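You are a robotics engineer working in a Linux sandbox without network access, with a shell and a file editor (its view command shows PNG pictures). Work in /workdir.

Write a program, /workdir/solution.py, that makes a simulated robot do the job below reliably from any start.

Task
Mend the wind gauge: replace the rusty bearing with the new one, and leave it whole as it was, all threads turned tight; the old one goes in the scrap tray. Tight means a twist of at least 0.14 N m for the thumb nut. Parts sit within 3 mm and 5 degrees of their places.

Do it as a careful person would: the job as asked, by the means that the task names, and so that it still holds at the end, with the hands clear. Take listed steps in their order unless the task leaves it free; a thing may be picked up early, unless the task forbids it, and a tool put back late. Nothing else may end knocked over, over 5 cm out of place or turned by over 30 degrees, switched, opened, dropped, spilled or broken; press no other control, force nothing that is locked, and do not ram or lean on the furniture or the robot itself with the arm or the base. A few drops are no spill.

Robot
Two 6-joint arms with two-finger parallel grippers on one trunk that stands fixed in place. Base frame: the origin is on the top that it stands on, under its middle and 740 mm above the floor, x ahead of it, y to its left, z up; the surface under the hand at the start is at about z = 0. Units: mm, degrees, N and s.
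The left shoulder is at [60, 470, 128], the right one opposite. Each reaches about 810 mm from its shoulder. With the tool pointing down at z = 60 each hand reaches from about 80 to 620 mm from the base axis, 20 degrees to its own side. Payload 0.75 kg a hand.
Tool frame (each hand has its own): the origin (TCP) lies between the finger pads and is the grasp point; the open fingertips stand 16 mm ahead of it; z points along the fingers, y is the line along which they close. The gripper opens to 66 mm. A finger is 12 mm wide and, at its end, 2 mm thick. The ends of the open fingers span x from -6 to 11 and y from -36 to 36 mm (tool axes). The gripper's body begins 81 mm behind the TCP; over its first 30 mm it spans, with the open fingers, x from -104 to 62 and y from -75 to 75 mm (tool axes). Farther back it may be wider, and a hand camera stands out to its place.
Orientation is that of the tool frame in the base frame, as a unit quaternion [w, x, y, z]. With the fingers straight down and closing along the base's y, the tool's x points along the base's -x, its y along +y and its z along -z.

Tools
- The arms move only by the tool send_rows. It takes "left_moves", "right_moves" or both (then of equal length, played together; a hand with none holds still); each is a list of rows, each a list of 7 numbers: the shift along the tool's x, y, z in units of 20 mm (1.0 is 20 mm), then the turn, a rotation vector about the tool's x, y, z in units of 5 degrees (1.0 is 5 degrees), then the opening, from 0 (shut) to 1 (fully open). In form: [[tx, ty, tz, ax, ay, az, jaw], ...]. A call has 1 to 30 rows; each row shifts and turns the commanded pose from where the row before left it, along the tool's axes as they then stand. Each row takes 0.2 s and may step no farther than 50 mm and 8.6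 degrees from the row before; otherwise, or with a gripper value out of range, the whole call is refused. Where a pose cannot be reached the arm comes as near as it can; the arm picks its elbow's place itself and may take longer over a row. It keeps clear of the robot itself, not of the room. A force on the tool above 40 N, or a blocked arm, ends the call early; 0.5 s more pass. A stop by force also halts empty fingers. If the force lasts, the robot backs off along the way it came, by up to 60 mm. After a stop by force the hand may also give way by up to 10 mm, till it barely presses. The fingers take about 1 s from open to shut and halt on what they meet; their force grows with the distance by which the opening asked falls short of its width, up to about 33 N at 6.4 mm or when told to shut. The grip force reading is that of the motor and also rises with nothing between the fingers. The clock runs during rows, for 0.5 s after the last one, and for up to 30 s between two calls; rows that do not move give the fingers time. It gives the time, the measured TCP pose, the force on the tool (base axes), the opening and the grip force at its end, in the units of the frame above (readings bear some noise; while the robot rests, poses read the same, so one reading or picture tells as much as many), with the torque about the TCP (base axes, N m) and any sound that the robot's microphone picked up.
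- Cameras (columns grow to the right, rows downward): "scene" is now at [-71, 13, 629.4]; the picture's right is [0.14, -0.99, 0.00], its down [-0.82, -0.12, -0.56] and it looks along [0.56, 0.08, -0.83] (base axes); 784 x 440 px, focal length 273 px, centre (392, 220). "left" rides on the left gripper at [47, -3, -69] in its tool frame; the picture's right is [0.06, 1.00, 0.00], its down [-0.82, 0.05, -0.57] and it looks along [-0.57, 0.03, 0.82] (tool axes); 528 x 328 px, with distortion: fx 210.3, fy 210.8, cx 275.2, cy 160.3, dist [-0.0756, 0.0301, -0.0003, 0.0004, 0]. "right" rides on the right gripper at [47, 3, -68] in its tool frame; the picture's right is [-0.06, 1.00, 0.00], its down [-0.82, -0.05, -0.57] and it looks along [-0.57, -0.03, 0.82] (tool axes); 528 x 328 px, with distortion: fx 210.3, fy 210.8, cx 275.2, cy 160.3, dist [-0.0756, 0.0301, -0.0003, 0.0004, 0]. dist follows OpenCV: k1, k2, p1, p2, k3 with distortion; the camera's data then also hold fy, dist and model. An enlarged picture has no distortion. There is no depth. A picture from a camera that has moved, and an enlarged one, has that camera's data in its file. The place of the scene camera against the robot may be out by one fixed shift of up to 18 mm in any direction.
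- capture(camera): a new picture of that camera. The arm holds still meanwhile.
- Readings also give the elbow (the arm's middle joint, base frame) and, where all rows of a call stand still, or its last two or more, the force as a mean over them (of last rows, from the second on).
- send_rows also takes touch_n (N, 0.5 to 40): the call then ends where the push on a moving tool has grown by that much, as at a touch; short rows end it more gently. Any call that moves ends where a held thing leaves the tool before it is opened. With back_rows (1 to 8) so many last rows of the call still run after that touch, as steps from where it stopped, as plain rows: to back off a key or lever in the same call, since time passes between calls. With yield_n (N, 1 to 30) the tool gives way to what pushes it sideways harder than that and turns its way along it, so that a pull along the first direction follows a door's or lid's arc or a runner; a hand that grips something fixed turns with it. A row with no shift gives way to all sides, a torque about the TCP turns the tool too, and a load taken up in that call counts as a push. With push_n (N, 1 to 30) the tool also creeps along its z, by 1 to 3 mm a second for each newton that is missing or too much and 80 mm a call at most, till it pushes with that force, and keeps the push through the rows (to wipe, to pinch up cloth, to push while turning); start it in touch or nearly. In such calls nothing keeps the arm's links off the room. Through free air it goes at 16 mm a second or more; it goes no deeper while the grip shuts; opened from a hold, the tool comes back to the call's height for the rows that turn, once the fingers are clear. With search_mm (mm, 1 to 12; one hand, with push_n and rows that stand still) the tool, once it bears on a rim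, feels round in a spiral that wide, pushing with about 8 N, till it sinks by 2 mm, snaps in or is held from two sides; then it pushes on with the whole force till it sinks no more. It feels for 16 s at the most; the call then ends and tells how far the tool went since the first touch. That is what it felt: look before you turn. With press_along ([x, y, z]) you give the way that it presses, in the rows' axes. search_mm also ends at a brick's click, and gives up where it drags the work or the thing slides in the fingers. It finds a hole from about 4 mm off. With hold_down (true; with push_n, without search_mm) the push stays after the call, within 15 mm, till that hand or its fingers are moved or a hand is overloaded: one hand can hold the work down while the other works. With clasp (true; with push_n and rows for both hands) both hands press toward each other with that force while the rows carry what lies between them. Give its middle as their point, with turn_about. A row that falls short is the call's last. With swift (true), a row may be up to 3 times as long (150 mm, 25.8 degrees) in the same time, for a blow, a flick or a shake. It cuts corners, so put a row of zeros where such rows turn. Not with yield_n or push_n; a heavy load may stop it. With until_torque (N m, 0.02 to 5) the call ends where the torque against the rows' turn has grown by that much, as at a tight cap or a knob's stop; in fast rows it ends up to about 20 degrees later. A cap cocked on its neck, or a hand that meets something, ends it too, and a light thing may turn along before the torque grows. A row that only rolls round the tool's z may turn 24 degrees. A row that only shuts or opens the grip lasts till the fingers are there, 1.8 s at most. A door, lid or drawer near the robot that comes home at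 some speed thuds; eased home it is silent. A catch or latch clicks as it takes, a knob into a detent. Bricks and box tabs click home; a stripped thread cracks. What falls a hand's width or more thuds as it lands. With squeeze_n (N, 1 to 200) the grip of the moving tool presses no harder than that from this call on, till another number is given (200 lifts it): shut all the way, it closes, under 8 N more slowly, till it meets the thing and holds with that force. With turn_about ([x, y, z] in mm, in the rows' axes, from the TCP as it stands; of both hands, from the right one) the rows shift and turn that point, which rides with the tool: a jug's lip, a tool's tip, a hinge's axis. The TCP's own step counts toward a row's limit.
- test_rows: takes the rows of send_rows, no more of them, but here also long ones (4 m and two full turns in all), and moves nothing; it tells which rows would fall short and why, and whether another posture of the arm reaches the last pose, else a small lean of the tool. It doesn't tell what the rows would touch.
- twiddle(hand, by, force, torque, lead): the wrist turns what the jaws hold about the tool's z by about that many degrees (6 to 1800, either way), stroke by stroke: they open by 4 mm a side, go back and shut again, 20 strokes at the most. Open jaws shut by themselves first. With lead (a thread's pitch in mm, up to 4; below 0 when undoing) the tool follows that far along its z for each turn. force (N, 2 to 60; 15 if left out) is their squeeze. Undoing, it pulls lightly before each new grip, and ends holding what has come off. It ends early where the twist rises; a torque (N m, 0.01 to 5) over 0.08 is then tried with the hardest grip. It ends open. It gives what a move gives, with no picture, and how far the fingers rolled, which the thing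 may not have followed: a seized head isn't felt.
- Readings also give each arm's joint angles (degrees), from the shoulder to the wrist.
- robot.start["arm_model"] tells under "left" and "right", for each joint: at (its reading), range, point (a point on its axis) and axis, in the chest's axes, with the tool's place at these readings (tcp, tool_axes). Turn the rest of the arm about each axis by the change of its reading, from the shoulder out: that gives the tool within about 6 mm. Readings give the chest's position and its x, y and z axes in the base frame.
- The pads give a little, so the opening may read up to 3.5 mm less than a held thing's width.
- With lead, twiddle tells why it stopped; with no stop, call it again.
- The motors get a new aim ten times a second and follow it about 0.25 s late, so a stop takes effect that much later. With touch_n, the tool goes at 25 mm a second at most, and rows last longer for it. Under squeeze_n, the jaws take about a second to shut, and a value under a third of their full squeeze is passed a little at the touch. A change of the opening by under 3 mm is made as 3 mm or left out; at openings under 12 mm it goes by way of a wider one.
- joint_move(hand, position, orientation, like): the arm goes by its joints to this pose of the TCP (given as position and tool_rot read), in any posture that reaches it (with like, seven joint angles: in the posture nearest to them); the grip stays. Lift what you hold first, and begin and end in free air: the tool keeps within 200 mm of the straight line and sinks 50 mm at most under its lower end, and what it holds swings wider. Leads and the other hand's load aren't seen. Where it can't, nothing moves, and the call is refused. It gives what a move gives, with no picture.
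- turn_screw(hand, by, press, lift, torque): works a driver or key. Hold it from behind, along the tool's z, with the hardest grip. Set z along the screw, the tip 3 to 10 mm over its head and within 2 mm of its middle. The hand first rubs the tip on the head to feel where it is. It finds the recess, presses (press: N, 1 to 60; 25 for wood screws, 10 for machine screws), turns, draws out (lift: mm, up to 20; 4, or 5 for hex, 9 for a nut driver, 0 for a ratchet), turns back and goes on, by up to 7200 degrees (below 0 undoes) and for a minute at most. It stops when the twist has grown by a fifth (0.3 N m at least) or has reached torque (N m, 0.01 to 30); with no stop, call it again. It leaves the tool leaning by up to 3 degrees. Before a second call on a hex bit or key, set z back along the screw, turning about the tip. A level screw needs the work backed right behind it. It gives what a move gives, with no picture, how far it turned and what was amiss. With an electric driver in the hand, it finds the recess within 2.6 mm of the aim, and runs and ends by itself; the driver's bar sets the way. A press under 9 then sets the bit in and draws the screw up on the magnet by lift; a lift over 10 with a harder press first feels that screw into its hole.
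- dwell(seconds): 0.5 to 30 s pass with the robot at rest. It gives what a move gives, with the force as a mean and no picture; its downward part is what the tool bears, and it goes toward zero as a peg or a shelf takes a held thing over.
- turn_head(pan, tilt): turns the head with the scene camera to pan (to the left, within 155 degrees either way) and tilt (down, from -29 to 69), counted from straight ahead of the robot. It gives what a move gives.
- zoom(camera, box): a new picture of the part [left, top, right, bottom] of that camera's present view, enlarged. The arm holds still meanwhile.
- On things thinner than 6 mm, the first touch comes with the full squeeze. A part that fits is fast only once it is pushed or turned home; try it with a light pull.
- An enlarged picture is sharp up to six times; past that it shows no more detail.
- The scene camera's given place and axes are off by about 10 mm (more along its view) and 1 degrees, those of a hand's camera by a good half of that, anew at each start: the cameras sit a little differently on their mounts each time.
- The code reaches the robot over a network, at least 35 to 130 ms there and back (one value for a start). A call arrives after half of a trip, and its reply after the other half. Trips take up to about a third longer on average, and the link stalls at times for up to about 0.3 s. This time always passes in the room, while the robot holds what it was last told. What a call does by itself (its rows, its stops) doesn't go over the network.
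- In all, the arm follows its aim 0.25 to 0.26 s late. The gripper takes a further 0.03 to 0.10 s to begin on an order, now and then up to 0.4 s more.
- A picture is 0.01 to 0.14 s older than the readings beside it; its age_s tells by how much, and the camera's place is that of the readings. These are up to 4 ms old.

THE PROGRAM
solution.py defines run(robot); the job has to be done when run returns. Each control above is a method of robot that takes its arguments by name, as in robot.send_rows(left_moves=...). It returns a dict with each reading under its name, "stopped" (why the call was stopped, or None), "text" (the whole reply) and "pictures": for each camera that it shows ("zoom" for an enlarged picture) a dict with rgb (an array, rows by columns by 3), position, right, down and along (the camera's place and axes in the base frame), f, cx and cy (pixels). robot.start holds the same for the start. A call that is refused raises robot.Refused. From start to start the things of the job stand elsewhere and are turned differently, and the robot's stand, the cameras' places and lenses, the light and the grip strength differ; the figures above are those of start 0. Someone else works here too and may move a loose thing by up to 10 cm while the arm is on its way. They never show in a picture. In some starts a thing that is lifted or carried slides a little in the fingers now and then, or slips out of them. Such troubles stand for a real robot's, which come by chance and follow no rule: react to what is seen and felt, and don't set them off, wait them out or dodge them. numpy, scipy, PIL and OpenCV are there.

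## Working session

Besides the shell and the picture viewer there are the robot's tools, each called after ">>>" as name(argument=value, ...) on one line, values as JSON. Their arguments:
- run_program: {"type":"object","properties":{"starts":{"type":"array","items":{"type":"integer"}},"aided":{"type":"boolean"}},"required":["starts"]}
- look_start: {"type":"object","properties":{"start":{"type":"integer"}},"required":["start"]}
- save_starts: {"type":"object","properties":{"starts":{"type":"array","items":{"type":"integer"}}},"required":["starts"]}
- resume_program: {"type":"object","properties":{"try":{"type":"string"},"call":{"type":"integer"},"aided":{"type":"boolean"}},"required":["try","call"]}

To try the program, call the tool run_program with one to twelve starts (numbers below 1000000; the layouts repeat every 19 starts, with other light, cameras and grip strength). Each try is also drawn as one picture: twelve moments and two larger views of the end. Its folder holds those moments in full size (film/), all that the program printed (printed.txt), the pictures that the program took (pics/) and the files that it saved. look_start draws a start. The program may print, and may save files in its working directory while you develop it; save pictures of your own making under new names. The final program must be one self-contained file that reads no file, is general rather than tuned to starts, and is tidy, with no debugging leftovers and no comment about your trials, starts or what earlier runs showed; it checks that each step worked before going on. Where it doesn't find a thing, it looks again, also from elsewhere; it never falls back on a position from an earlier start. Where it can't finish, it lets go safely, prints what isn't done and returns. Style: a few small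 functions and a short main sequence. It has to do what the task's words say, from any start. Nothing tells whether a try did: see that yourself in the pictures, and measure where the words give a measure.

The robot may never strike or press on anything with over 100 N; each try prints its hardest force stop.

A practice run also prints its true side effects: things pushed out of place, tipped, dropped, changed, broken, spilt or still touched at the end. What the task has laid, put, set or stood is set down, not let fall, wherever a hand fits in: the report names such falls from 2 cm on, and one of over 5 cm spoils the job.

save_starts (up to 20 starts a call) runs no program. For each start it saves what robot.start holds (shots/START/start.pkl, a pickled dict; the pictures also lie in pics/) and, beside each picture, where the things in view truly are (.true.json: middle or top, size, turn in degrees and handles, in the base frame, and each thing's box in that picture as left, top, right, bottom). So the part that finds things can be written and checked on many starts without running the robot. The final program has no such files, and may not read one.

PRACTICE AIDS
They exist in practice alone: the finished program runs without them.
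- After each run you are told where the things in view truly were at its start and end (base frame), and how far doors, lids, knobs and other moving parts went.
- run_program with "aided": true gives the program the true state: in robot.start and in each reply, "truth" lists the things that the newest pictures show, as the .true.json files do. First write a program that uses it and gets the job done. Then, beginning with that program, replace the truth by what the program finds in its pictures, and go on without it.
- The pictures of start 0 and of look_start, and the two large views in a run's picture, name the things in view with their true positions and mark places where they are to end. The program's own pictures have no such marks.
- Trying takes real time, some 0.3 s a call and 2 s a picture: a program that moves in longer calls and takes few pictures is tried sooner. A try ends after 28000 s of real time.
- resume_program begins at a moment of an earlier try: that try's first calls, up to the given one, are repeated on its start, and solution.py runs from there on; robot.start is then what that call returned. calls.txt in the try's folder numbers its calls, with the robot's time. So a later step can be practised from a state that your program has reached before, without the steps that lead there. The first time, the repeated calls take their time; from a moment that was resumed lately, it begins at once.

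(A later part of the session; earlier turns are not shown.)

>>> run_program(starts=[4009,4010,4011,4012,4013,4014,4015,4016,4017,4018,4019,4020], aided=false)

```text
start 4009: the program ran to its end; ended at 996 s after 625 calls; force stops 0; side effects: none; picture: runs/029_start4009/film.png
truly, at the start (base frame, mm): new bearing middle [34.0, 307.0, 7.0], turned 136.0 degrees; wind vane middle [276.0, 166.0, 97.0], turned -90.0 degrees; long spacer middle [276.0, 160.0, 114.0], turned -90.0 degrees; brass bush middle [276.0, 160.0, 136.0], turned -90.0 degrees; cup rotor middle [274.0, 145.0, 162.0], turned -90.0 degrees; rain hood middle [276.0, 160.0, 174.0], turned -90.0 degrees; thumb nut middle [276.0, 160.0, 192.0], turned -90.0 degrees; rusty bearing middle [276.0, 160.0, 67.0], turned -90.0 degrees; scrap tray top [226.0, -170.0, 4.0], turned -90.0 degrees; leaflet middle [520.0, 423.0, 133.0], turned -75.0 degrees; scrap tray middle [226.0, -170.0, 15.0], turned -90.0 degrees
truly, at the end (base frame, mm): new bearing middle [276.0, 159.0, 67.0], turned -147.0 degrees; wind vane middle [276.0, 166.0, 97.0], turned -89.0 degrees; long spacer middle [276.0, 160.0, 114.0], turned -80.0 degrees; brass bush middle [276.0, 160.0, 136.0], turned -111.0 degrees; cup rotor middle [274.0, 145.0, 162.0], turned -90.0 degrees; rain hood middle [277.0, 160.0, 174.0], turned -20.0 degrees; thumb nut middle [276.0, 160.0, 192.0], turned 138.0 degrees; rusty bearing middle [228.0, -170.0, 11.0], turned -103.0 degrees; scrap tray top [226.0, -170.0, 4.0], turned -90.0 degrees; leaflet middle [520.0, 423.0, 133.0], turned -75.0 degrees
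Starting over: the new bearing isn't where it was.
The wind gauge is mended.

start 4010: the program ran to its end; ended at 1133 s after 691 calls; force stops 0; side effects: none; picture: runs/029_start4010/film.png
truly, at the start (base frame, mm): new bearing middle [261.0, 274.0, 7.0], turned -24.0 degrees; wind vane middle [226.0, 66.0, 97.0], turned -90.0 degrees; long spacer middle [226.0, 60.0, 114.0], turned -90.0 degrees; brass bush middle [226.0, 60.0, 136.0], turned -90.0 degrees; cup rotor middle [224.0, 45.0, 162.0], turned -90.0 degrees; rain hood middle [226.0, 60.0, 174.0], turned -90.0 degrees; thumb nut middle [226.0, 60.0, 192.0], turned -90.0 degrees; rusty bearing middle [226.0, 60.0, 67.0], turned -90.0 degrees; scrap tray top [176.0, -270.0, 4.0], turned -90.0 degrees; scrap tray middle [176.0, -270.0, 15.0], turned -90.0 degrees; leaflet middle [465.0, 438.0, 133.0], turned -95.0 degrees
truly, at the end (base frame, mm): new bearing middle [227.0, 60.0, 67.0], turned -14.0 degrees; wind vane middle [226.0, 66.0, 97.0], turned -90.0 degrees; long spacer middle [226.0, 60.0, 114.0], turned -95.0 degrees; brass bush middle [226.0, 60.0, 136.0], turned -93.0 degrees; cup rotor middle [224.0, 44.0, 162.0], turned -90.0 degrees; rain hood middle [226.0, 60.0, 174.0], turned -51.0 degrees; thumb nut middle [226.0, 60.0, 192.0], turned 137.0 degrees; rusty bearing middle [177.0, -268.0, 11.0], turned -9.0 degrees; scrap tray top [176.0, -270.0, 4.0], turned -90.0 degrees; leaflet middle [465.0, 438.0, 133.0], turned -95.0 degrees; scrap tray middle [176.0, -270.0, 15.0], turned -90.0 degrees
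Starting over: the spacer isn't where it was.
The wind gauge is mended.

start 4011: the program ran to its end; ended at 888 s after 587 calls; force stops 0; side effects: none; picture: runs/029_start4011/film.png
truly, at the start (base frame, mm): new bearing middle [75.0, 272.0, 7.0], turned 36.0 degrees; wind vane middle [226.0, 166.0, 97.0], turned -90.0 degrees; long spacer middle [226.0, 160.0, 114.0], turned -90.0 degrees; brass bush middle [226.0, 160.0, 136.0], turned -90.0 degrees; cup rotor middle [224.0, 145.0, 162.0], turned -90.0 degrees; rain hood middle [226.0, 160.0, 174.0], turned -90.0 degrees; thumb nut middle [226.0, 160.0, 192.0], turned -90.0 degrees; rusty bearing middle [226.0, 160.0, 67.0], turned -90.0 degrees; scrap tray top [176.0, -170.0, 4.0], turned -90.0 degrees; leaflet middle [485.0, 425.0, 133.0], turned -81.0 degrees
truly, at the end (base frame, mm): new bearing middle [226.0, 160.0, 67.0], turned 129.0 degrees; wind vane middle [226.0, 166.0, 97.0], turned -90.0 degrees; long spacer middle [226.0, 160.0, 114.0], turned -71.0 degrees; brass bush middle [226.0, 160.0, 136.0], turned -83.0 degrees; cup rotor middle [224.0, 144.0, 162.0], turned -90.0 degrees; rain hood middle [226.0, 160.0, 174.0], turned -71.0 degrees; thumb nut middle [226.0, 160.0, 192.0], turned 144.0 degrees; rusty bearing middle [176.0, -173.0, 11.0], turned 0.0 degrees; scrap tray top [175.0, -173.0, 4.0], turned -90.0 degrees; leaflet middle [485.0, 425.0, 133.0], turned -81.0 degrees
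The wind gauge is mended.

start 4012: the program ran to its end; ended at 964 s after 631 calls; force stops 0; side effects: none; picture: runs/029_start4012/film.png
truly, at the start (base frame, mm): new bearing middle [196.0, 348.0, 7.0], turned 146.0 degrees; wind vane middle [226.0, 116.0, 97.0], turned -90.0 degrees; long spacer middle [226.0, 110.0, 114.0], turned -90.0 degrees; brass bush middle [226.0, 110.0, 136.0], turned -90.0 degrees; cup rotor middle [224.0, 95.0, 162.0], turned -90.0 degrees; rain hood middle [226.0, 110.0, 174.0], turned -90.0 degrees; thumb nut middle [226.0, 110.0, 192.0], turned -90.0 degrees; rusty bearing middle [226.0, 110.0, 67.0], turned -90.0 degrees; scrap tray top [176.0, -220.0, 4.0], turned -90.0 degrees; leaflet middle [413.0, 414.0, 133.0], turned -90.0 degrees; scrap tray middle [176.0, -220.0, 15.0], turned -90.0 degrees
truly, at the end (base frame, mm): new bearing middle [226.0, 110.0, 67.0], turned -138.0 degrees; wind vane middle [226.0, 116.0, 97.0], turned -90.0 degrees; long spacer middle [226.0, 110.0, 114.0], turned -93.0 degrees; brass bush middle [226.0, 110.0, 136.0], turned -93.0 degrees; cup rotor middle [224.0, 94.0, 162.0], turned -90.0 degrees; rain hood middle [226.0, 110.0, 174.0], turned -114.0 degrees; thumb nut middle [226.0, 110.0, 192.0], turned 128.0 degrees; rusty bearing middle [175.0, -221.0, 11.0], turned -22.0 degrees; scrap tray top [175.0, -222.0, 4.0], turned -90.0 degrees; leaflet middle [413.0, 414.0, 133.0], turned -90.0 degrees; scrap tray middle [175.0, -222.0, 15.0], turned -90.0 degrees
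The wind gauge is mended.

start 4013: the program ran to its end; ended at 1019 s after 686 calls; force stops 0; side effects: none; picture: runs/029_start4013/film.png
truly, at the start (base frame, mm): new bearing middle [185.0, 314.0, 7.0], turned -170.0 degrees; wind vane middle [276.0, 116.0, 97.0], turned -90.0 degrees; long spacer middle [276.0, 110.0, 114.0], turned -90.0 degrees; brass bush middle [276.0, 110.0, 136.0], turned -90.0 degrees; cup rotor middle [274.0, 95.0, 162.0], turned -90.0 degrees; rain hood middle [276.0, 110.0, 174.0], turned -90.0 degrees; thumb nut middle [276.0, 110.0, 192.0], turned -90.0 degrees; rusty bearing middle [276.0, 110.0, 67.0], turned -90.0 degrees; scrap tray top [226.0, -220.0, 4.0], turned -90.0 degrees; leaflet middle [478.0, 513.0, 133.0], turned -87.0 degrees; scrap tray middle [226.0, -220.0, 15.0], turned -90.0 degrees
truly, at the end (base frame, mm): new bearing middle [276.0, 110.0, 67.0], turned -91.0 degrees; wind vane middle [276.0, 116.0, 97.0], turned -89.0 degrees; long spacer middle [276.0, 110.0, 114.0], turned -84.0 degrees; brass bush middle [276.0, 110.0, 136.0], turned -121.0 degrees; cup rotor middle [275.0, 95.0, 162.0], turned -88.0 degrees; rain hood middle [276.0, 110.0, 174.0], turned -20.0 degrees; thumb nut middle [276.0, 110.0, 192.0], turned 151.0 degrees; rusty bearing middle [227.0, -217.0, 11.0], turned 13.0 degrees; scrap tray top [226.0, -217.0, 4.0], turned -90.0 degrees; leaflet middle [478.0, 513.0, 133.0], turned -87.0 degrees
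Starting over: the vane slipped out.
The wind gauge is mended.

start 4014: the program ran to its end; ended at 1018 s after 616 calls; force stops 0; side effects: none; picture: runs/029_start4014/film.png
truly, at the start (base frame, mm): new bearing middle [57.0, 278.0, 7.0], turned -73.0 degrees; wind vane middle [226.0, 66.0, 97.0], turned -90.0 degrees; long spacer middle [226.0, 60.0, 114.0], turned -90.0 degrees; brass bush middle [226.0, 60.0, 136.0], turned -90.0 degrees; cup rotor middle [224.0, 45.0, 162.0], turned -90.0 degrees; rain hood middle [226.0, 60.0, 174.0], turned -90.0 degrees; thumb nut middle [226.0, 60.0, 192.0], turned -90.0 degrees; rusty bearing middle [226.0, 60.0, 67.0], turned -90.0 degrees; scrap tray top [176.0, -270.0, 4.0], turned -90.0 degrees; scrap tray middle [176.0, -270.0, 15.0], turned -90.0 degrees; leaflet middle [392.0, 515.0, 133.0], turned -93.0 degrees
truly, at the end (base frame, mm): new bearing middle [226.0, 60.0, 67.0], turned 41.0 degrees; wind vane middle [226.0, 66.0, 97.0], turned -89.0 degrees; long spacer middle [226.0, 60.0, 114.0], turned -82.0 degrees; brass bush middle [226.0, 60.0, 136.0], turned -81.0 degrees; cup rotor middle [224.0, 44.0, 162.0], turned -90.0 degrees; rain hood middle [226.0, 60.0, 174.0], turned -51.0 degrees; thumb nut middle [226.0, 60.0, 192.0], turned 130.0 degrees; rusty bearing middle [181.0, -269.0, 11.0], turned 0.0 degrees; scrap tray top [176.0, -270.0, 4.0], turned -90.0 degrees; leaflet middle [392.0, 515.0, 133.0], turned -93.0 degrees; scrap tray middle [176.0, -270.0, 15.0], turned -90.0 degrees
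The wind gauge is mended.

start 4015: the program ran to its end; ended at 923 s after 620 calls; force stops 0; side effects: none; picture: runs/029_start4015/film.png
truly, at the start (base frame, mm): new bearing middle [394.0, 121.0, 7.0], turned 10.0 degrees; wind vane middle [226.0, 166.0, 97.0], turned -90.0 degrees; long spacer middle [226.0, 160.0, 114.0], turned -90.0 degrees; brass bush middle [226.0, 160.0, 136.0], turned -90.0 degrees; cup rotor middle [224.0, 145.0, 162.0], turned -90.0 degrees; rain hood middle [226.0, 160.0, 174.0], turned -90.0 degrees; thumb nut middle [226.0, 160.0, 192.0], turned -90.0 degrees; rusty bearing middle [226.0, 160.0, 67.0], turned -90.0 degrees; scrap tray top [176.0, -170.0, 4.0], turned -90.0 degrees; leaflet middle [505.0, 444.0, 133.0], turned -86.0 degrees
truly, at the end (base frame, mm): new bearing middle [227.0, 160.0, 67.0], turned 9.0 degrees; wind vane middle [226.0, 166.0, 97.0], turned -90.0 degrees; long spacer middle [227.0, 160.0, 114.0], turned -62.0 degrees; brass bush middle [227.0, 160.0, 136.0], turned -100.0 degrees; cup rotor middle [224.0, 145.0, 162.0], turned -89.0 degrees; rain hood middle [226.0, 160.0, 174.0], turned -143.0 degrees; thumb nut middle [226.0, 160.0, 192.0], turned 141.0 degrees; rusty bearing middle [177.0, -170.0, 11.0], turned -1.0 degrees; scrap tray top [176.0, -170.0, 4.0], turned -90.0 degrees; leaflet middle [505.0, 444.0, 133.0], turned -86.0 degrees
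Starting over: the vane isn't where it was.
The wind gauge is mended.

start 4016: the program ran to its end; ended at 1045 s after 679 calls; force stops 0; side effects: none; picture: runs/029_start4016/film.png
truly, at the start (base frame, mm): new bearing middle [169.0, 380.0, 7.0], turned -35.0 degrees; wind vane middle [226.0, 66.0, 97.0], turned -90.0 degrees; long spacer middle [226.0, 60.0, 114.0], turned -90.0 degrees; brass bush middle [226.0, 60.0, 136.0], turned -90.0 degrees; cup rotor middle [224.0, 45.0, 162.0], turned -90.0 degrees; rain hood middle [226.0, 60.0, 174.0], turned -90.0 degrees; thumb nut middle [226.0, 60.0, 192.0], turned -90.0 degrees; rusty bearing middle [226.0, 60.0, 67.0], turned -90.0 degrees; scrap tray top [176.0, -270.0, 4.0], turned -90.0 degrees; scrap tray middle [176.0, -270.0, 15.0], turned -90.0 degrees; leaflet middle [419.0, 496.0, 133.0], turned -80.0 degrees
truly, at the end (base frame, mm): new bearing middle [226.0, 59.0, 67.0], turned -148.0 degrees; wind vane middle [226.0, 65.0, 97.0], turned -88.0 degrees; long spacer middle [227.0, 60.0, 114.0], turned -82.0 degrees; brass bush middle [226.0, 60.0, 136.0], turned -82.0 degrees; cup rotor middle [225.0, 45.0, 162.0], turned -87.0 degrees; rain hood middle [226.0, 60.0, 174.0], turned -51.0 degrees; thumb nut middle [226.0, 60.0, 192.0], turned 110.0 degrees; rusty bearing middle [183.0, -273.0, 11.0], turned 1.0 degrees; scrap tray top [175.0, -272.0, 4.0], turned -90.0 degrees; leaflet middle [419.0, 496.0, 133.0], turned -80.0 degrees; scrap tray middle [175.0, -272.0, 15.0], turned -90.0 degrees
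Starting over: the left arm was stopped.
The wind gauge is mended.

start 4017: the program ran to its end; ended at 1091 s after 768 calls; force stops 0; side effects: none; picture: runs/029_start4017/film.png
truly, at the start (base frame, mm): new bearing middle [198.0, 399.0, 7.0], turned -62.0 degrees; wind vane middle [276.0, 116.0, 97.0], turned -90.0 degrees; long spacer middle [276.0, 110.0, 114.0], turned -90.0 degrees; brass bush middle [276.0, 110.0, 136.0], turned -90.0 degrees; cup rotor middle [274.0, 95.0, 162.0], turned -90.0 degrees; rain hood middle [276.0, 110.0, 174.0], turned -90.0 degrees; thumb nut middle [276.0, 110.0, 192.0], turned -90.0 degrees; rusty bearing middle [276.0, 110.0, 67.0], turned -90.0 degrees; scrap tray top [226.0, -220.0, 4.0], turned -90.0 degrees; leaflet middle [470.0, 488.0, 133.0], turned -93.0 degrees; scrap tray middle [226.0, -220.0, 15.0], turned -90.0 degrees
truly, at the end (base frame, mm): new bearing middle [276.0, 110.0, 67.0], turned 128.0 degrees; wind vane middle [276.0, 116.0, 97.0], turned -89.0 degrees; long spacer middle [276.0, 110.0, 114.0], turned -73.0 degrees; brass bush middle [276.0, 110.0, 136.0], turned -111.0 degrees; cup rotor middle [274.0, 95.0, 162.0], turned -90.0 degrees; rain hood middle [276.0, 110.0, 174.0], turned -20.0 degrees; thumb nut middle [276.0, 110.0, 192.0], turned -169.0 degrees; rusty bearing middle [231.0, -223.0, 11.0], turned 12.0 degrees; scrap tray top [225.0, -223.0, 4.0], turned -90.0 degrees; leaflet middle [470.0, 488.0, 133.0], turned -93.0 degrees; scrap tray middle [225.0, -223.0, 15.0], turned -90.0 degrees
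Starting over: the nut doesn't take the thread.
The wind gauge is mended.

start 4018: the program ran to its end; ended at 1007 s after 656 calls; force stops 0; side effects: none; picture: runs/029_start4018/film.png
truly, at the start (base frame, mm): new bearing middle [142.0, 289.0, 7.0], turned 145.0 degrees; wind vane middle [326.0, -34.0, 97.0], turned -90.0 degrees; long spacer middle [326.0, -40.0, 114.0], turned -90.0 degrees; brass bush middle [326.0, -40.0, 136.0], turned -90.0 degrees; cup rotor middle [324.0, -55.0, 162.0], turned -90.0 degrees; rain hood middle [326.0, -40.0, 174.0], turned -90.0 degrees; thumb nut middle [326.0, -40.0, 192.0], turned -90.0 degrees; rusty bearing middle [326.0, -40.0, 67.0], turned -90.0 degrees; scrap tray top [276.0, -370.0, 4.0], turned -90.0 degrees; leaflet middle [510.0, 403.0, 133.0], turned -81.0 degrees; scrap tray middle [276.0, -370.0, 15.0], turned -90.0 degrees
truly, at the end (base frame, mm): new bearing middle [326.0, -40.0, 67.0], turned -14.0 degrees; wind vane middle [326.0, -34.0, 97.0], turned -90.0 degrees; long spacer middle [326.0, -40.0, 114.0], turned -55.0 degrees; brass bush middle [326.0, -40.0, 136.0], turned -117.0 degrees; cup rotor middle [324.0, -55.0, 162.0], turned -90.0 degrees; rain hood middle [326.0, -40.0, 174.0], turned -81.0 degrees; thumb nut middle [326.0, -40.0, 192.0], turned 140.0 degrees; rusty bearing middle [279.0, -369.0, 11.0], turned -142.0 degrees; scrap tray top [276.0, -369.0, 4.0], turned -90.0 degrees; scrap tray middle [276.0, -369.0, 15.0], turned -90.0 degrees; leaflet middle [510.0, 403.0, 133.0], turned -81.0 degrees
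Starting over: the new bearing isn't where it was.
The wind gauge is mended.

start 4019: the program ran to its end; ended at 1063 s after 704 calls; force stops 0; side effects: none; picture: runs/029_start4019/film.png
truly, at the start (base frame, mm): new bearing middle [294.0, 202.0, 7.0], turned 76.0 degrees; wind vane middle [226.0, 66.0, 97.0], turned -90.0 degrees; long spacer middle [226.0, 60.0, 114.0], turned -90.0 degrees; brass bush middle [226.0, 60.0, 136.0], turned -90.0 degrees; cup rotor middle [224.0, 45.0, 162.0], turned -90.0 degrees; rain hood middle [226.0, 60.0, 174.0], turned -90.0 degrees; thumb nut middle [226.0, 60.0, 192.0], turned -90.0 degrees; rusty bearing middle [226.0, 60.0, 67.0], turned -90.0 degrees; scrap tray top [176.0, -270.0, 4.0], turned -90.0 degrees; scrap tray middle [176.0, -270.0, 15.0], turned -90.0 degrees
truly, at the end (base frame, mm): new bearing middle [226.0, 60.0, 67.0], turned 25.0 degrees; wind vane middle [226.0, 66.0, 97.0], turned -90.0 degrees; long spacer middle [226.0, 60.0, 114.0], turned -84.0 degrees; brass bush middle [226.0, 60.0, 136.0], turned -47.0 degrees; cup rotor middle [224.0, 45.0, 162.0], turned -88.0 degrees; rain hood middle [226.0, 60.0, 174.0], turned -52.0 degrees; thumb nut middle [226.0, 60.0, 192.0], turned 72.0 degrees; rusty bearing middle [184.0, -273.0, 11.0], turned 12.0 degrees; scrap tray top [175.0, -272.0, 4.0], turned -90.0 degrees; leaflet middle [466.0, 486.0, 133.0], turned -92.0 degrees; scrap tray middle [175.0, -272.0, 15.0], turned -90.0 degrees
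The wind gauge is mended.

start 4020: the program ran to its end; ended at 923 s after 610 calls; force stops 0; side effects: none; picture: runs/029_start4020/film.png
truly, at the start (base frame, mm): new bearing middle [233.0, 248.0, 7.0], turned 80.0 degrees; wind vane middle [226.0, 116.0, 97.0], turned -90.0 degrees; long spacer middle [226.0, 110.0, 114.0], turned -90.0 degrees; brass bush middle [226.0, 110.0, 136.0], turned -90.0 degrees; cup rotor middle [224.0, 95.0, 162.0], turned -90.0 degrees; rain hood middle [226.0, 110.0, 174.0], turned -90.0 degrees; thumb nut middle [226.0, 110.0, 192.0], turned -90.0 degrees; rusty bearing middle [226.0, 110.0, 67.0], turned -90.0 degrees; scrap tray top [176.0, -220.0, 4.0], turned -90.0 degrees; leaflet middle [436.0, 494.0, 133.0], turned -79.0 degrees; scrap tray middle [176.0, -220.0, 15.0], turned -90.0 degrees
truly, at the end (base frame, mm): new bearing middle [226.0, 109.0, 67.0], turned 130.0 degrees; wind vane middle [226.0, 115.0, 97.0], turned -90.0 degrees; long spacer middle [226.0, 110.0, 114.0], turned -90.0 degrees; brass bush middle [226.0, 110.0, 136.0], turned -82.0 degrees; cup rotor middle [225.0, 95.0, 162.0], turned -88.0 degrees; rain hood middle [226.0, 109.0, 174.0], turned -18.0 degrees; thumb nut middle [226.0, 110.0, 192.0], turned 135.0 degrees; rusty bearing middle [174.0, -220.0, 11.0], turned -10.0 degrees; scrap tray top [176.0, -220.0, 4.0], turned -90.0 degrees; leaflet middle [436.0, 494.0, 133.0], turned -79.0 degrees
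The wind gauge is mended.
```

View /workdir/runs/029_start4017/film.png

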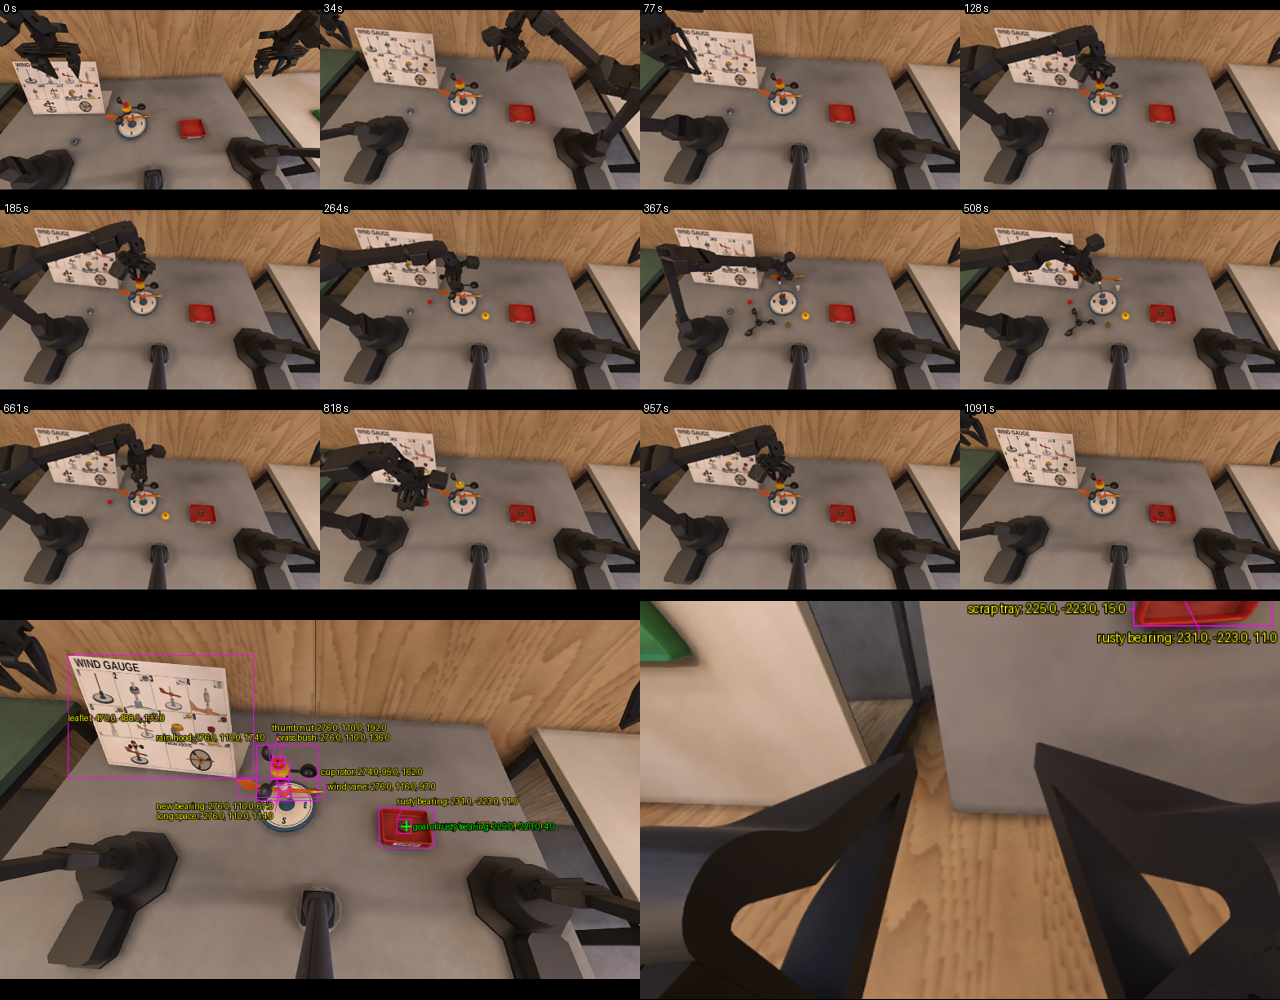

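```bash
cd /workdir && ls runs/029_start4017 && ls runs/029_start4017/film && tail -45 runs/029_start4017/calls.txt | cut -c1-260
```

```text
calls.txt
film
film.png
pics
printed.txt
solution.py
00_0s.png
01_34s.png
02_77s.png
03_128s.png
04_185s.png
05_264s.png
06_367s.png
07_508s.png
08_661s.png
09_818s.png
10_957s.png
11_1091s.png
724 1016.5 s send_rows
725 1017.5 s send_rows
726 1018.4 s send_rows
727 1019.4 s send_rows
728 1020.3 s send_rows
729 1021.5 s send_rows
730 1022.4 s send_rows
731 1033.4 s send_rows
732 1034.1 s send_rows
733 1035.2 s send_rows
734 1038.8 s send_rows
735 1039.8 s send_rows
736 1040.7 s send_rows
737 1041.7 s send_rows
738 1042.8 s send_rows
739 1043.7 s send_rows
740 1052.7 s send_rows
741 1053.4 s send_rows
742 1054.6 s send_rows
743 1058.1 s send_rows
744 1059.1 s send_rows
745 1060.0 s send_rows
746 1061.2 s send_rows
747 1062.1 s send_rows
748 1064.8 s send_rows
749 1066.0 s send_rows
750 1066.9 s send_rows
751 1067.9 s send_rows
752 1068.8 s send_rows
753 1069.8 s send_rows
754 1070.7 s send_rows
755 1071.6 s send_rows
756 1072.6 s send_rows
757 1073.5 s send_rows
758 1074.5 s send_rows
759 1075.4 s send_rows
760 1076.6 s send_rows
761 1077.5 s send_rows
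762 1078.5 s send_rows
763 1079.8 s send_rows
764 1081.2 s send_rows
765 1081.2 s zoom
766 1083.1 s zoom
767 1088.5 s send_rows
768 1091.3 s send_rows
```

>>> run_program(starts=[4021,4022,4023,4024,4025,4026,4027,5000,5003,5006,5011,5016], aided=false)

```text
start 4021: the program ran to its end; ended at 894 s after 586 calls; force stops 0; side effects: none; picture: runs/030_start4021/film.png
truly, at the start (base frame, mm): new bearing middle [273.0, 246.0, 7.0], turned -125.0 degrees; wind vane middle [276.0, 116.0, 97.0], turned -90.0 degrees; long spacer middle [276.0, 110.0, 114.0], turned -90.0 degrees; brass bush middle [276.0, 110.0, 136.0], turned -90.0 degrees; cup rotor middle [274.0, 95.0, 162.0], turned -90.0 degrees; rain hood middle [276.0, 110.0, 174.0], turned -90.0 degrees; thumb nut middle [276.0, 110.0, 192.0], turned -90.0 degrees; rusty bearing middle [276.0, 110.0, 67.0], turned -90.0 degrees; scrap tray top [226.0, -220.0, 4.0], turned -90.0 degrees; leaflet middle [420.0, 543.0, 133.0], turned -86.0 degrees; scrap tray middle [226.0, -220.0, 15.0], turned -90.0 degrees
truly, at the end (base frame, mm): new bearing middle [276.0, 110.0, 67.0], turned 153.0 degrees; wind vane middle [276.0, 116.0, 97.0], turned -90.0 degrees; long spacer middle [276.0, 110.0, 114.0], turned -72.0 degrees; brass bush middle [276.0, 110.0, 136.0], turned -111.0 degrees; cup rotor middle [274.0, 95.0, 162.0], turned -89.0 degrees; rain hood middle [276.0, 109.0, 174.0], turned -75.0 degrees; thumb nut middle [276.0, 110.0, 192.0], turned 138.0 degrees; rusty bearing middle [223.0, -224.0, 11.0], turned 21.0 degrees; scrap tray top [225.0, -223.0, 4.0], turned -90.0 degrees; leaflet middle [420.0, 543.0, 133.0], turned -86.0 degrees; scrap tray middle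 [225.0, -223.0, 15.0], turned -90.0 degrees
The wind gauge is mended.

start 4022: the program ran to its end; ended at 1002 s after 646 calls; force stops 0; side effects: none; picture: runs/030_start4022/film.png
truly, at the start (base frame, mm): new bearing middle [165.0, 363.0, 7.0], turned -19.0 degrees; wind vane middle [276.0, 166.0, 97.0], turned -90.0 degrees; long spacer middle [276.0, 160.0, 114.0], turned -90.0 degrees; brass bush middle [276.0, 160.0, 136.0], turned -90.0 degrees; cup rotor middle [274.0, 145.0, 162.0], turned -90.0 degrees; rain hood middle [276.0, 160.0, 174.0], turned -90.0 degrees; thumb nut middle [276.0, 160.0, 192.0], turned -90.0 degrees; rusty bearing middle [276.0, 160.0, 67.0], turned -90.0 degrees; scrap tray top [226.0, -170.0, 4.0], turned -90.0 degrees; leaflet middle [505.0, 485.0, 133.0], turned -76.0 degrees; scrap tray middle [226.0, -170.0, 15.0], turned -90.0 degrees
truly, at the end (base frame, mm): new bearing middle [276.0, 160.0, 67.0], turned 87.0 degrees; wind vane middle [276.0, 166.0, 97.0], turned -90.0 degrees; long spacer middle [276.0, 160.0, 114.0], turned -75.0 degrees; brass bush middle [276.0, 160.0, 136.0], turned -114.0 degrees; cup rotor middle [274.0, 144.0, 162.0], turned -90.0 degrees; rain hood middle [276.0, 159.0, 174.0], turned -76.0 degrees; thumb nut middle [276.0, 160.0, 192.0], turned 164.0 degrees; rusty bearing middle [227.0, -170.0, 11.0], turned -122.0 degrees; scrap tray top [226.0, -171.0, 4.0], turned -90.0 degrees; leaflet middle [505.0, 485.0, 133.0], turned -76.0 degrees
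Starting over: the vane isn't where it was.
The wind gauge is mended.

start 4023: the program ran to its end; ended at 963 s after 656 calls; force stops 0; side effects: none; picture: runs/030_start4023/film.png
truly, at the start (base frame, mm): new bearing middle [103.0, 301.0, 7.0], turned -24.0 degrees; wind vane middle [326.0, 66.0, 97.0], turned -90.0 degrees; long spacer middle [326.0, 60.0, 114.0], turned -90.0 degrees; brass bush middle [326.0, 60.0, 136.0], turned -90.0 degrees; cup rotor middle [324.0, 45.0, 162.0], turned -90.0 degrees; rain hood middle [326.0, 60.0, 174.0], turned -90.0 degrees; thumb nut middle [326.0, 60.0, 192.0], turned -90.0 degrees; rusty bearing middle [326.0, 60.0, 67.0], turned -90.0 degrees; scrap tray top [276.0, -270.0, 4.0], turned -90.0 degrees; scrap tray middle [276.0, -270.0, 15.0], turned -90.0 degrees
truly, at the end (base frame, mm): new bearing middle [327.0, 60.0, 67.0], turned 96.0 degrees; wind vane middle [326.0, 66.0, 97.0], turned -89.0 degrees; long spacer middle [326.0, 60.0, 114.0], turned -72.0 degrees; brass bush middle [327.0, 60.0, 136.0], turned -100.0 degrees; cup rotor middle [324.0, 44.0, 162.0], turned -90.0 degrees; rain hood middle [326.0, 60.0, 174.0], turned -21.0 degrees; thumb nut middle [326.0, 60.0, 192.0], turned 150.0 degrees; rusty bearing middle [280.0, -271.0, 11.0], turned -140.0 degrees; scrap tray top [275.0, -273.0, 4.0], turned -90.0 degrees; leaflet middle [522.0, 489.0, 133.0], turned -97.0 degrees; scrap tray middle [275.0, -273.0, 15.0], turned -90.0 degrees
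The wind gauge is mended.

start 4024: the program ran to its end; ended at 981 s after 650 calls; force stops 0; side effects: none; picture: runs/030_start4024/film.png
truly, at the start (base frame, mm): new bearing middle [139.0, 344.0, 7.0], turned -160.0 degrees; wind vane middle [276.0, 116.0, 97.0], turned -90.0 degrees; long spacer middle [276.0, 110.0, 114.0], turned -90.0 degrees; brass bush middle [276.0, 110.0, 136.0], turned -90.0 degrees; cup rotor middle [274.0, 95.0, 162.0], turned -90.0 degrees; rain hood middle [276.0, 110.0, 174.0], turned -90.0 degrees; thumb nut middle [276.0, 110.0, 192.0], turned -90.0 degrees; rusty bearing middle [276.0, 110.0, 67.0], turned -90.0 degrees; scrap tray top [226.0, -220.0, 4.0], turned -90.0 degrees; leaflet middle [515.0, 467.0, 133.0], turned -79.0 degrees; scrap tray middle [226.0, -220.0, 15.0], turned -90.0 degrees
truly, at the end (base frame, mm): new bearing middle [276.0, 110.0, 67.0], turned 162.0 degrees; wind vane middle [276.0, 116.0, 97.0], turned -90.0 degrees; long spacer middle [276.0, 110.0, 114.0], turned -71.0 degrees; brass bush middle [276.0, 110.0, 136.0], turned -110.0 degrees; cup rotor middle [274.0, 94.0, 162.0], turned -91.0 degrees; rain hood middle [276.0, 110.0, 174.0], turned -85.0 degrees; thumb nut middle [276.0, 110.0, 192.0], turned 25.0 degrees; rusty bearing middle [229.0, -225.0, 11.0], turned 25.0 degrees; scrap tray top [225.0, -224.0, 4.0], turned -90.0 degrees; leaflet middle [515.0, 467.0, 133.0], turned -79.0 degrees; scrap tray middle [225.0, -224.0, 15.0], turned -90.0 degrees
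Starting over: the left arm was stopped.
The wind gauge is mended.

start 4025: the program ran to its end; ended at 1136 s after 740 calls; force stops 0; side effects: none; picture: runs/030_start4025/film.png
truly, at the start (base frame, mm): new bearing middle [129.0, 256.0, 7.0], turned -90.0 degrees; wind vane middle [226.0, 16.0, 97.0], turned -90.0 degrees; long spacer middle [226.0, 10.0, 114.0], turned -90.0 degrees; brass bush middle [226.0, 10.0, 136.0], turned -90.0 degrees; cup rotor middle [224.0, -5.0, 162.0], turned -90.0 degrees; rain hood middle [226.0, 10.0, 174.0], turned -90.0 degrees; thumb nut middle [226.0, 10.0, 192.0], turned -90.0 degrees; rusty bearing middle [226.0, 10.0, 67.0], turned -90.0 degrees; scrap tray top [176.0, -320.0, 4.0], turned -90.0 degrees; leaflet middle [440.0, 367.0, 133.0], turned -94.0 degrees; scrap tray middle [176.0, -320.0, 15.0], turned -90.0 degrees
truly, at the end (base frame, mm): new bearing middle [226.0, 10.0, 67.0], turned -70.0 degrees; wind vane middle [226.0, 16.0, 97.0], turned -89.0 degrees; long spacer middle [226.0, 10.0, 114.0], turned -68.0 degrees; cup rotor middle [224.0, -5.0, 162.0], turned -88.0 degrees; rain hood middle [226.0, 10.0, 174.0], turned -52.0 degrees; thumb nut middle [226.0, 10.0, 192.0], turned 142.0 degrees; rusty bearing middle [178.0, -319.0, 11.0], turned 23.0 degrees; scrap tray top [176.0, -320.0, 4.0], turned -90.0 degrees; leaflet middle [440.0, 367.0, 133.0], turned -94.0 degrees; scrap tray middle [176.0, -320.0, 15.0], turned -90.0 degrees
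Starting over: the new bearing isn't where it was.
The wind gauge is mended.

start 4026: the program ran to its end; ended at 913 s after 598 calls; force stops 0; side effects: none; picture: runs/030_start4026/film.png
truly, at the start (base frame, mm): new bearing middle [181.0, 255.0, 7.0], turned -31.0 degrees; wind vane middle [276.0, 116.0, 97.0], turned -90.0 degrees; long spacer middle [276.0, 110.0, 114.0], turned -90.0 degrees; brass bush middle [276.0, 110.0, 136.0], turned -90.0 degrees; cup rotor middle [274.0, 95.0, 162.0], turned -90.0 degrees; rain hood middle [276.0, 110.0, 174.0], turned -90.0 degrees; thumb nut middle [276.0, 110.0, 192.0], turned -90.0 degrees; rusty bearing middle [276.0, 110.0, 67.0], turned -90.0 degrees; scrap tray top [226.0, -220.0, 4.0], turned -90.0 degrees; leaflet middle [506.0, 390.0, 133.0], turned -91.0 degrees; scrap tray middle [226.0, -220.0, 15.0], turned -90.0 degrees
truly, at the end (base frame, mm): new bearing middle [276.0, 109.0, 67.0], turned 7.0 degrees; wind vane middle [276.0, 116.0, 97.0], turned -89.0 degrees; long spacer middle [276.0, 110.0, 114.0], turned -71.0 degrees; brass bush middle [276.0, 110.0, 136.0], turned -110.0 degrees; cup rotor middle [274.0, 94.0, 162.0], turned -90.0 degrees; rain hood middle [276.0, 110.0, 174.0], turned -87.0 degrees; thumb nut middle [276.0, 110.0, 192.0], turned -147.0 degrees; rusty bearing middle [229.0, -219.0, 11.0], turned -137.0 degrees; scrap tray top [226.0, -220.0, 4.0], turned -90.0 degrees; leaflet middle [506.0, 390.0, 133.0], turned -91.0 degrees
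The wind gauge is mended.

start 4027: the program ran to its end; ended at 969 s after 614 calls; force stops 0; side effects: none; picture: runs/030_start4027/film.png
truly, at the start (base frame, mm): new bearing middle [147.0, 166.0, 7.0], turned 104.0 degrees; wind vane middle [276.0, 116.0, 97.0], turned -90.0 degrees; long spacer middle [276.0, 110.0, 114.0], turned -90.0 degrees; brass bush middle [276.0, 110.0, 136.0], turned -90.0 degrees; cup rotor middle [274.0, 95.0, 162.0], turned -90.0 degrees; rain hood middle [276.0, 110.0, 174.0], turned -90.0 degrees; thumb nut middle [276.0, 110.0, 192.0], turned -90.0 degrees; rusty bearing middle [276.0, 110.0, 67.0], turned -90.0 degrees; scrap tray top [226.0, -220.0, 4.0], turned -90.0 degrees; leaflet middle [498.0, 442.0, 133.0], turned -82.0 degrees; scrap tray middle [226.0, -220.0, 15.0], turned -90.0 degrees
truly, at the end (base frame, mm): new bearing middle [276.0, 110.0, 67.0], turned -169.0 degrees; wind vane middle [276.0, 116.0, 97.0], turned -90.0 degrees; long spacer middle [276.0, 110.0, 114.0], turned -86.0 degrees; brass bush middle [276.0, 109.0, 136.0], turned -114.0 degrees; cup rotor middle [274.0, 95.0, 162.0], turned -89.0 degrees; rain hood middle [276.0, 110.0, 174.0], turned -81.0 degrees; thumb nut middle [276.0, 110.0, 192.0], turned 150.0 degrees; rusty bearing middle [223.0, -225.0, 11.0], turned 23.0 degrees; scrap tray top [225.0, -225.0, 4.0], turned -90.0 degrees; leaflet middle [498.0, 442.0, 133.0], turned -82.0 degrees; scrap tray middle [225.0, -225.0, 15.0], turned -90.0 degrees
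Starting over: the new bearing slipped out.
Starting over: the rotor isn't where it was.
The wind gauge is mended.

start 5000: the program ran to its end; ended at 900 s after 593 calls; force stops 0; side effects: none; picture: runs/030_start5000/film.png
truly, at the start (base frame, mm): new bearing middle [196.0, 348.0, 7.0], turned 146.0 degrees; wind vane middle [226.0, 116.0, 97.0], turned -90.0 degrees; long spacer middle [226.0, 110.0, 114.0], turned -90.0 degrees; brass bush middle [226.0, 110.0, 136.0], turned -90.0 degrees; cup rotor middle [224.0, 95.0, 162.0], turned -90.0 degrees; rain hood middle [226.0, 110.0, 174.0], turned -90.0 degrees; thumb nut middle [226.0, 110.0, 192.0], turned -90.0 degrees; rusty bearing middle [226.0, 110.0, 67.0], turned -90.0 degrees; scrap tray top [176.0, -220.0, 4.0], turned -90.0 degrees; leaflet middle [413.0, 414.0, 133.0], turned -90.0 degrees; scrap tray middle [176.0, -220.0, 15.0], turned -90.0 degrees
truly, at the end (base frame, mm): new bearing middle [226.0, 109.0, 67.0], turned -138.0 degrees; wind vane middle [226.0, 116.0, 97.0], turned -89.0 degrees; long spacer middle [226.0, 110.0, 114.0], turned -87.0 degrees; brass bush middle [226.0, 110.0, 136.0], turned -82.0 degrees; cup rotor middle [224.0, 94.0, 162.0], turned -90.0 degrees; rain hood middle [227.0, 110.0, 174.0], turned -79.0 degrees; thumb nut middle [226.0, 110.0, 192.0], turned 143.0 degrees; rusty bearing middle [176.0, -223.0, 11.0], turned -12.0 degrees; scrap tray top [174.0, -224.0, 4.0], turned -90.0 degrees; leaflet middle [413.0, 414.0, 133.0], turned -90.0 degrees
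The wind gauge is mended.

start 5003: the program ran to its end; ended at 1013 s after 666 calls; force stops 0; side effects: none; picture: runs/030_start5003/film.png
truly, at the start (base frame, mm): new bearing middle [394.0, 121.0, 7.0], turned 10.0 degrees; wind vane middle [226.0, 166.0, 97.0], turned -90.0 degrees; long spacer middle [226.0, 160.0, 114.0], turned -90.0 degrees; brass bush middle [226.0, 160.0, 136.0], turned -90.0 degrees; cup rotor middle [224.0, 145.0, 162.0], turned -90.0 degrees; rain hood middle [226.0, 160.0, 174.0], turned -90.0 degrees; thumb nut middle [226.0, 160.0, 192.0], turned -90.0 degrees; rusty bearing middle [226.0, 160.0, 67.0], turned -90.0 degrees; scrap tray top [176.0, -170.0, 4.0], turned -90.0 degrees; leaflet middle [505.0, 444.0, 133.0], turned -86.0 degrees
truly, at the end (base frame, mm): new bearing middle [226.0, 160.0, 67.0], turned 8.0 degrees; wind vane middle [226.0, 166.0, 97.0], turned -91.0 degrees; long spacer middle [226.0, 160.0, 114.0], turned -72.0 degrees; brass bush middle [226.0, 160.0, 136.0], turned -110.0 degrees; cup rotor middle [224.0, 144.0, 162.0], turned -89.0 degrees; rain hood middle [227.0, 160.0, 174.0], turned -73.0 degrees; thumb nut middle [226.0, 160.0, 192.0], turned -114.0 degrees; rusty bearing middle [177.0, -170.0, 11.0], turned -1.0 degrees; scrap tray top [176.0, -170.0, 4.0], turned -90.0 degrees; leaflet middle [505.0, 444.0, 133.0], turned -86.0 degrees
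Starting over: the vane slipped out.
Starting over: the nut isn't where it was.
The wind gauge is mended.

start 5006: the program ran to its end; ended at 1072 s after 713 calls; force stops 0; side effects: none; picture: runs/030_start5006/film.png
truly, at the start (base frame, mm): new bearing middle [142.0, 289.0, 7.0], turned 145.0 degrees; wind vane middle [326.0, -34.0, 97.0], turned -90.0 degrees; long spacer middle [326.0, -40.0, 114.0], turned -90.0 degrees; brass bush middle [326.0, -40.0, 136.0], turned -90.0 degrees; cup rotor middle [324.0, -55.0, 162.0], turned -90.0 degrees; rain hood middle [326.0, -40.0, 174.0], turned -90.0 degrees; thumb nut middle [326.0, -40.0, 192.0], turned -90.0 degrees; rusty bearing middle [326.0, -40.0, 67.0], turned -90.0 degrees; scrap tray top [276.0, -370.0, 4.0], turned -90.0 degrees; leaflet middle [510.0, 403.0, 133.0], turned -81.0 degrees; scrap tray middle [276.0, -370.0, 15.0], turned -90.0 degrees
truly, at the end (base frame, mm): new bearing middle [326.0, -40.0, 67.0], turned -173.0 degrees; wind vane middle [326.0, -33.0, 97.0], turned -90.0 degrees; long spacer middle [326.0, -40.0, 114.0], turned -58.0 degrees; brass bush middle [326.0, -40.0, 136.0], turned -89.0 degrees; cup rotor middle [324.0, -55.0, 162.0], turned -89.0 degrees; rain hood middle [326.0, -40.0, 174.0], turned -81.0 degrees; thumb nut middle [326.0, -40.0, 192.0], turned 142.0 degrees; rusty bearing middle [279.0, -369.0, 11.0], turned -142.0 degrees; scrap tray top [276.0, -370.0, 4.0], turned -90.0 degrees; scrap tray middle [276.0, -370.0, 15.0], turned -90.0 degrees; leaflet middle [510.0, 403.0, 133.0], turned -81.0 degrees
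Starting over: the gauge isn't seen.
Starting over: the gauge isn't seen.
The wind gauge is mended.

start 5011: the program ran to its end; ended at 990 s after 607 calls; force stops 0; side effects: none; picture: runs/030_start5011/film.png
truly, at the start (base frame, mm): new bearing middle [103.0, 301.0, 7.0], turned -24.0 degrees; wind vane middle [326.0, 66.0, 97.0], turned -90.0 degrees; long spacer middle [326.0, 60.0, 114.0], turned -90.0 degrees; brass bush middle [326.0, 60.0, 136.0], turned -90.0 degrees; cup rotor middle [324.0, 45.0, 162.0], turned -90.0 degrees; rain hood middle [326.0, 60.0, 174.0], turned -90.0 degrees; thumb nut middle [326.0, 60.0, 192.0], turned -90.0 degrees; rusty bearing middle [326.0, 60.0, 67.0], turned -90.0 degrees; scrap tray top [276.0, -270.0, 4.0], turned -90.0 degrees; scrap tray middle [276.0, -270.0, 15.0], turned -90.0 degrees
truly, at the end (base frame, mm): new bearing middle [327.0, 60.0, 67.0], turned 98.0 degrees; wind vane middle [326.0, 66.0, 97.0], turned -90.0 degrees; long spacer middle [327.0, 60.0, 114.0], turned -72.0 degrees; brass bush middle [327.0, 60.0, 136.0], turned -111.0 degrees; cup rotor middle [324.0, 45.0, 162.0], turned -89.0 degrees; rain hood middle [326.0, 60.0, 174.0], turned -36.0 degrees; thumb nut middle [326.0, 60.0, 192.0], turned 154.0 degrees; rusty bearing middle [279.0, -270.0, 11.0], turned -145.0 degrees; scrap tray top [276.0, -270.0, 4.0], turned -90.0 degrees; leaflet middle [522.0, 489.0, 133.0], turned -97.0 degrees; scrap tray middle [276.0, -270.0, 15.0], turned -90.0 degrees
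Starting over: the vane isn't where it was.
The wind gauge is mended.

start 5016: the program ran to its end; ended at 1009 s after 610 calls; force stops 0; side effects: none; picture: runs/030_start5016/film.png
truly, at the start (base frame, mm): new bearing middle [34.0, 307.0, 7.0], turned 136.0 degrees; wind vane middle [276.0, 166.0, 97.0], turned -90.0 degrees; long spacer middle [276.0, 160.0, 114.0], turned -90.0 degrees; brass bush middle [276.0, 160.0, 136.0], turned -90.0 degrees; cup rotor middle [274.0, 145.0, 162.0], turned -90.0 degrees; rain hood middle [276.0, 160.0, 174.0], turned -90.0 degrees; thumb nut middle [276.0, 160.0, 192.0], turned -90.0 degrees; rusty bearing middle [276.0, 160.0, 67.0], turned -90.0 degrees; scrap tray top [226.0, -170.0, 4.0], turned -90.0 degrees; leaflet middle [520.0, 423.0, 133.0], turned -75.0 degrees; scrap tray middle [226.0, -170.0, 15.0], turned -90.0 degrees
truly, at the end (base frame, mm): new bearing middle [276.0, 160.0, 67.0], turned -97.0 degrees; wind vane middle [276.0, 166.0, 97.0], turned -89.0 degrees; long spacer middle [276.0, 160.0, 114.0], turned -80.0 degrees; brass bush middle [277.0, 160.0, 136.0], turned -110.0 degrees; cup rotor middle [274.0, 145.0, 162.0], turned -89.0 degrees; rain hood middle [276.0, 160.0, 174.0], turned -88.0 degrees; thumb nut middle [276.0, 160.0, 192.0], turned 147.0 degrees; rusty bearing middle [229.0, -170.0, 11.0], turned 22.0 degrees; scrap tray top [226.0, -170.0, 4.0], turned -90.0 degrees; leaflet middle [520.0, 423.0, 133.0], turned -75.0 degrees
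Starting over: the new bearing isn't where it was.
The wind gauge is mended.
```

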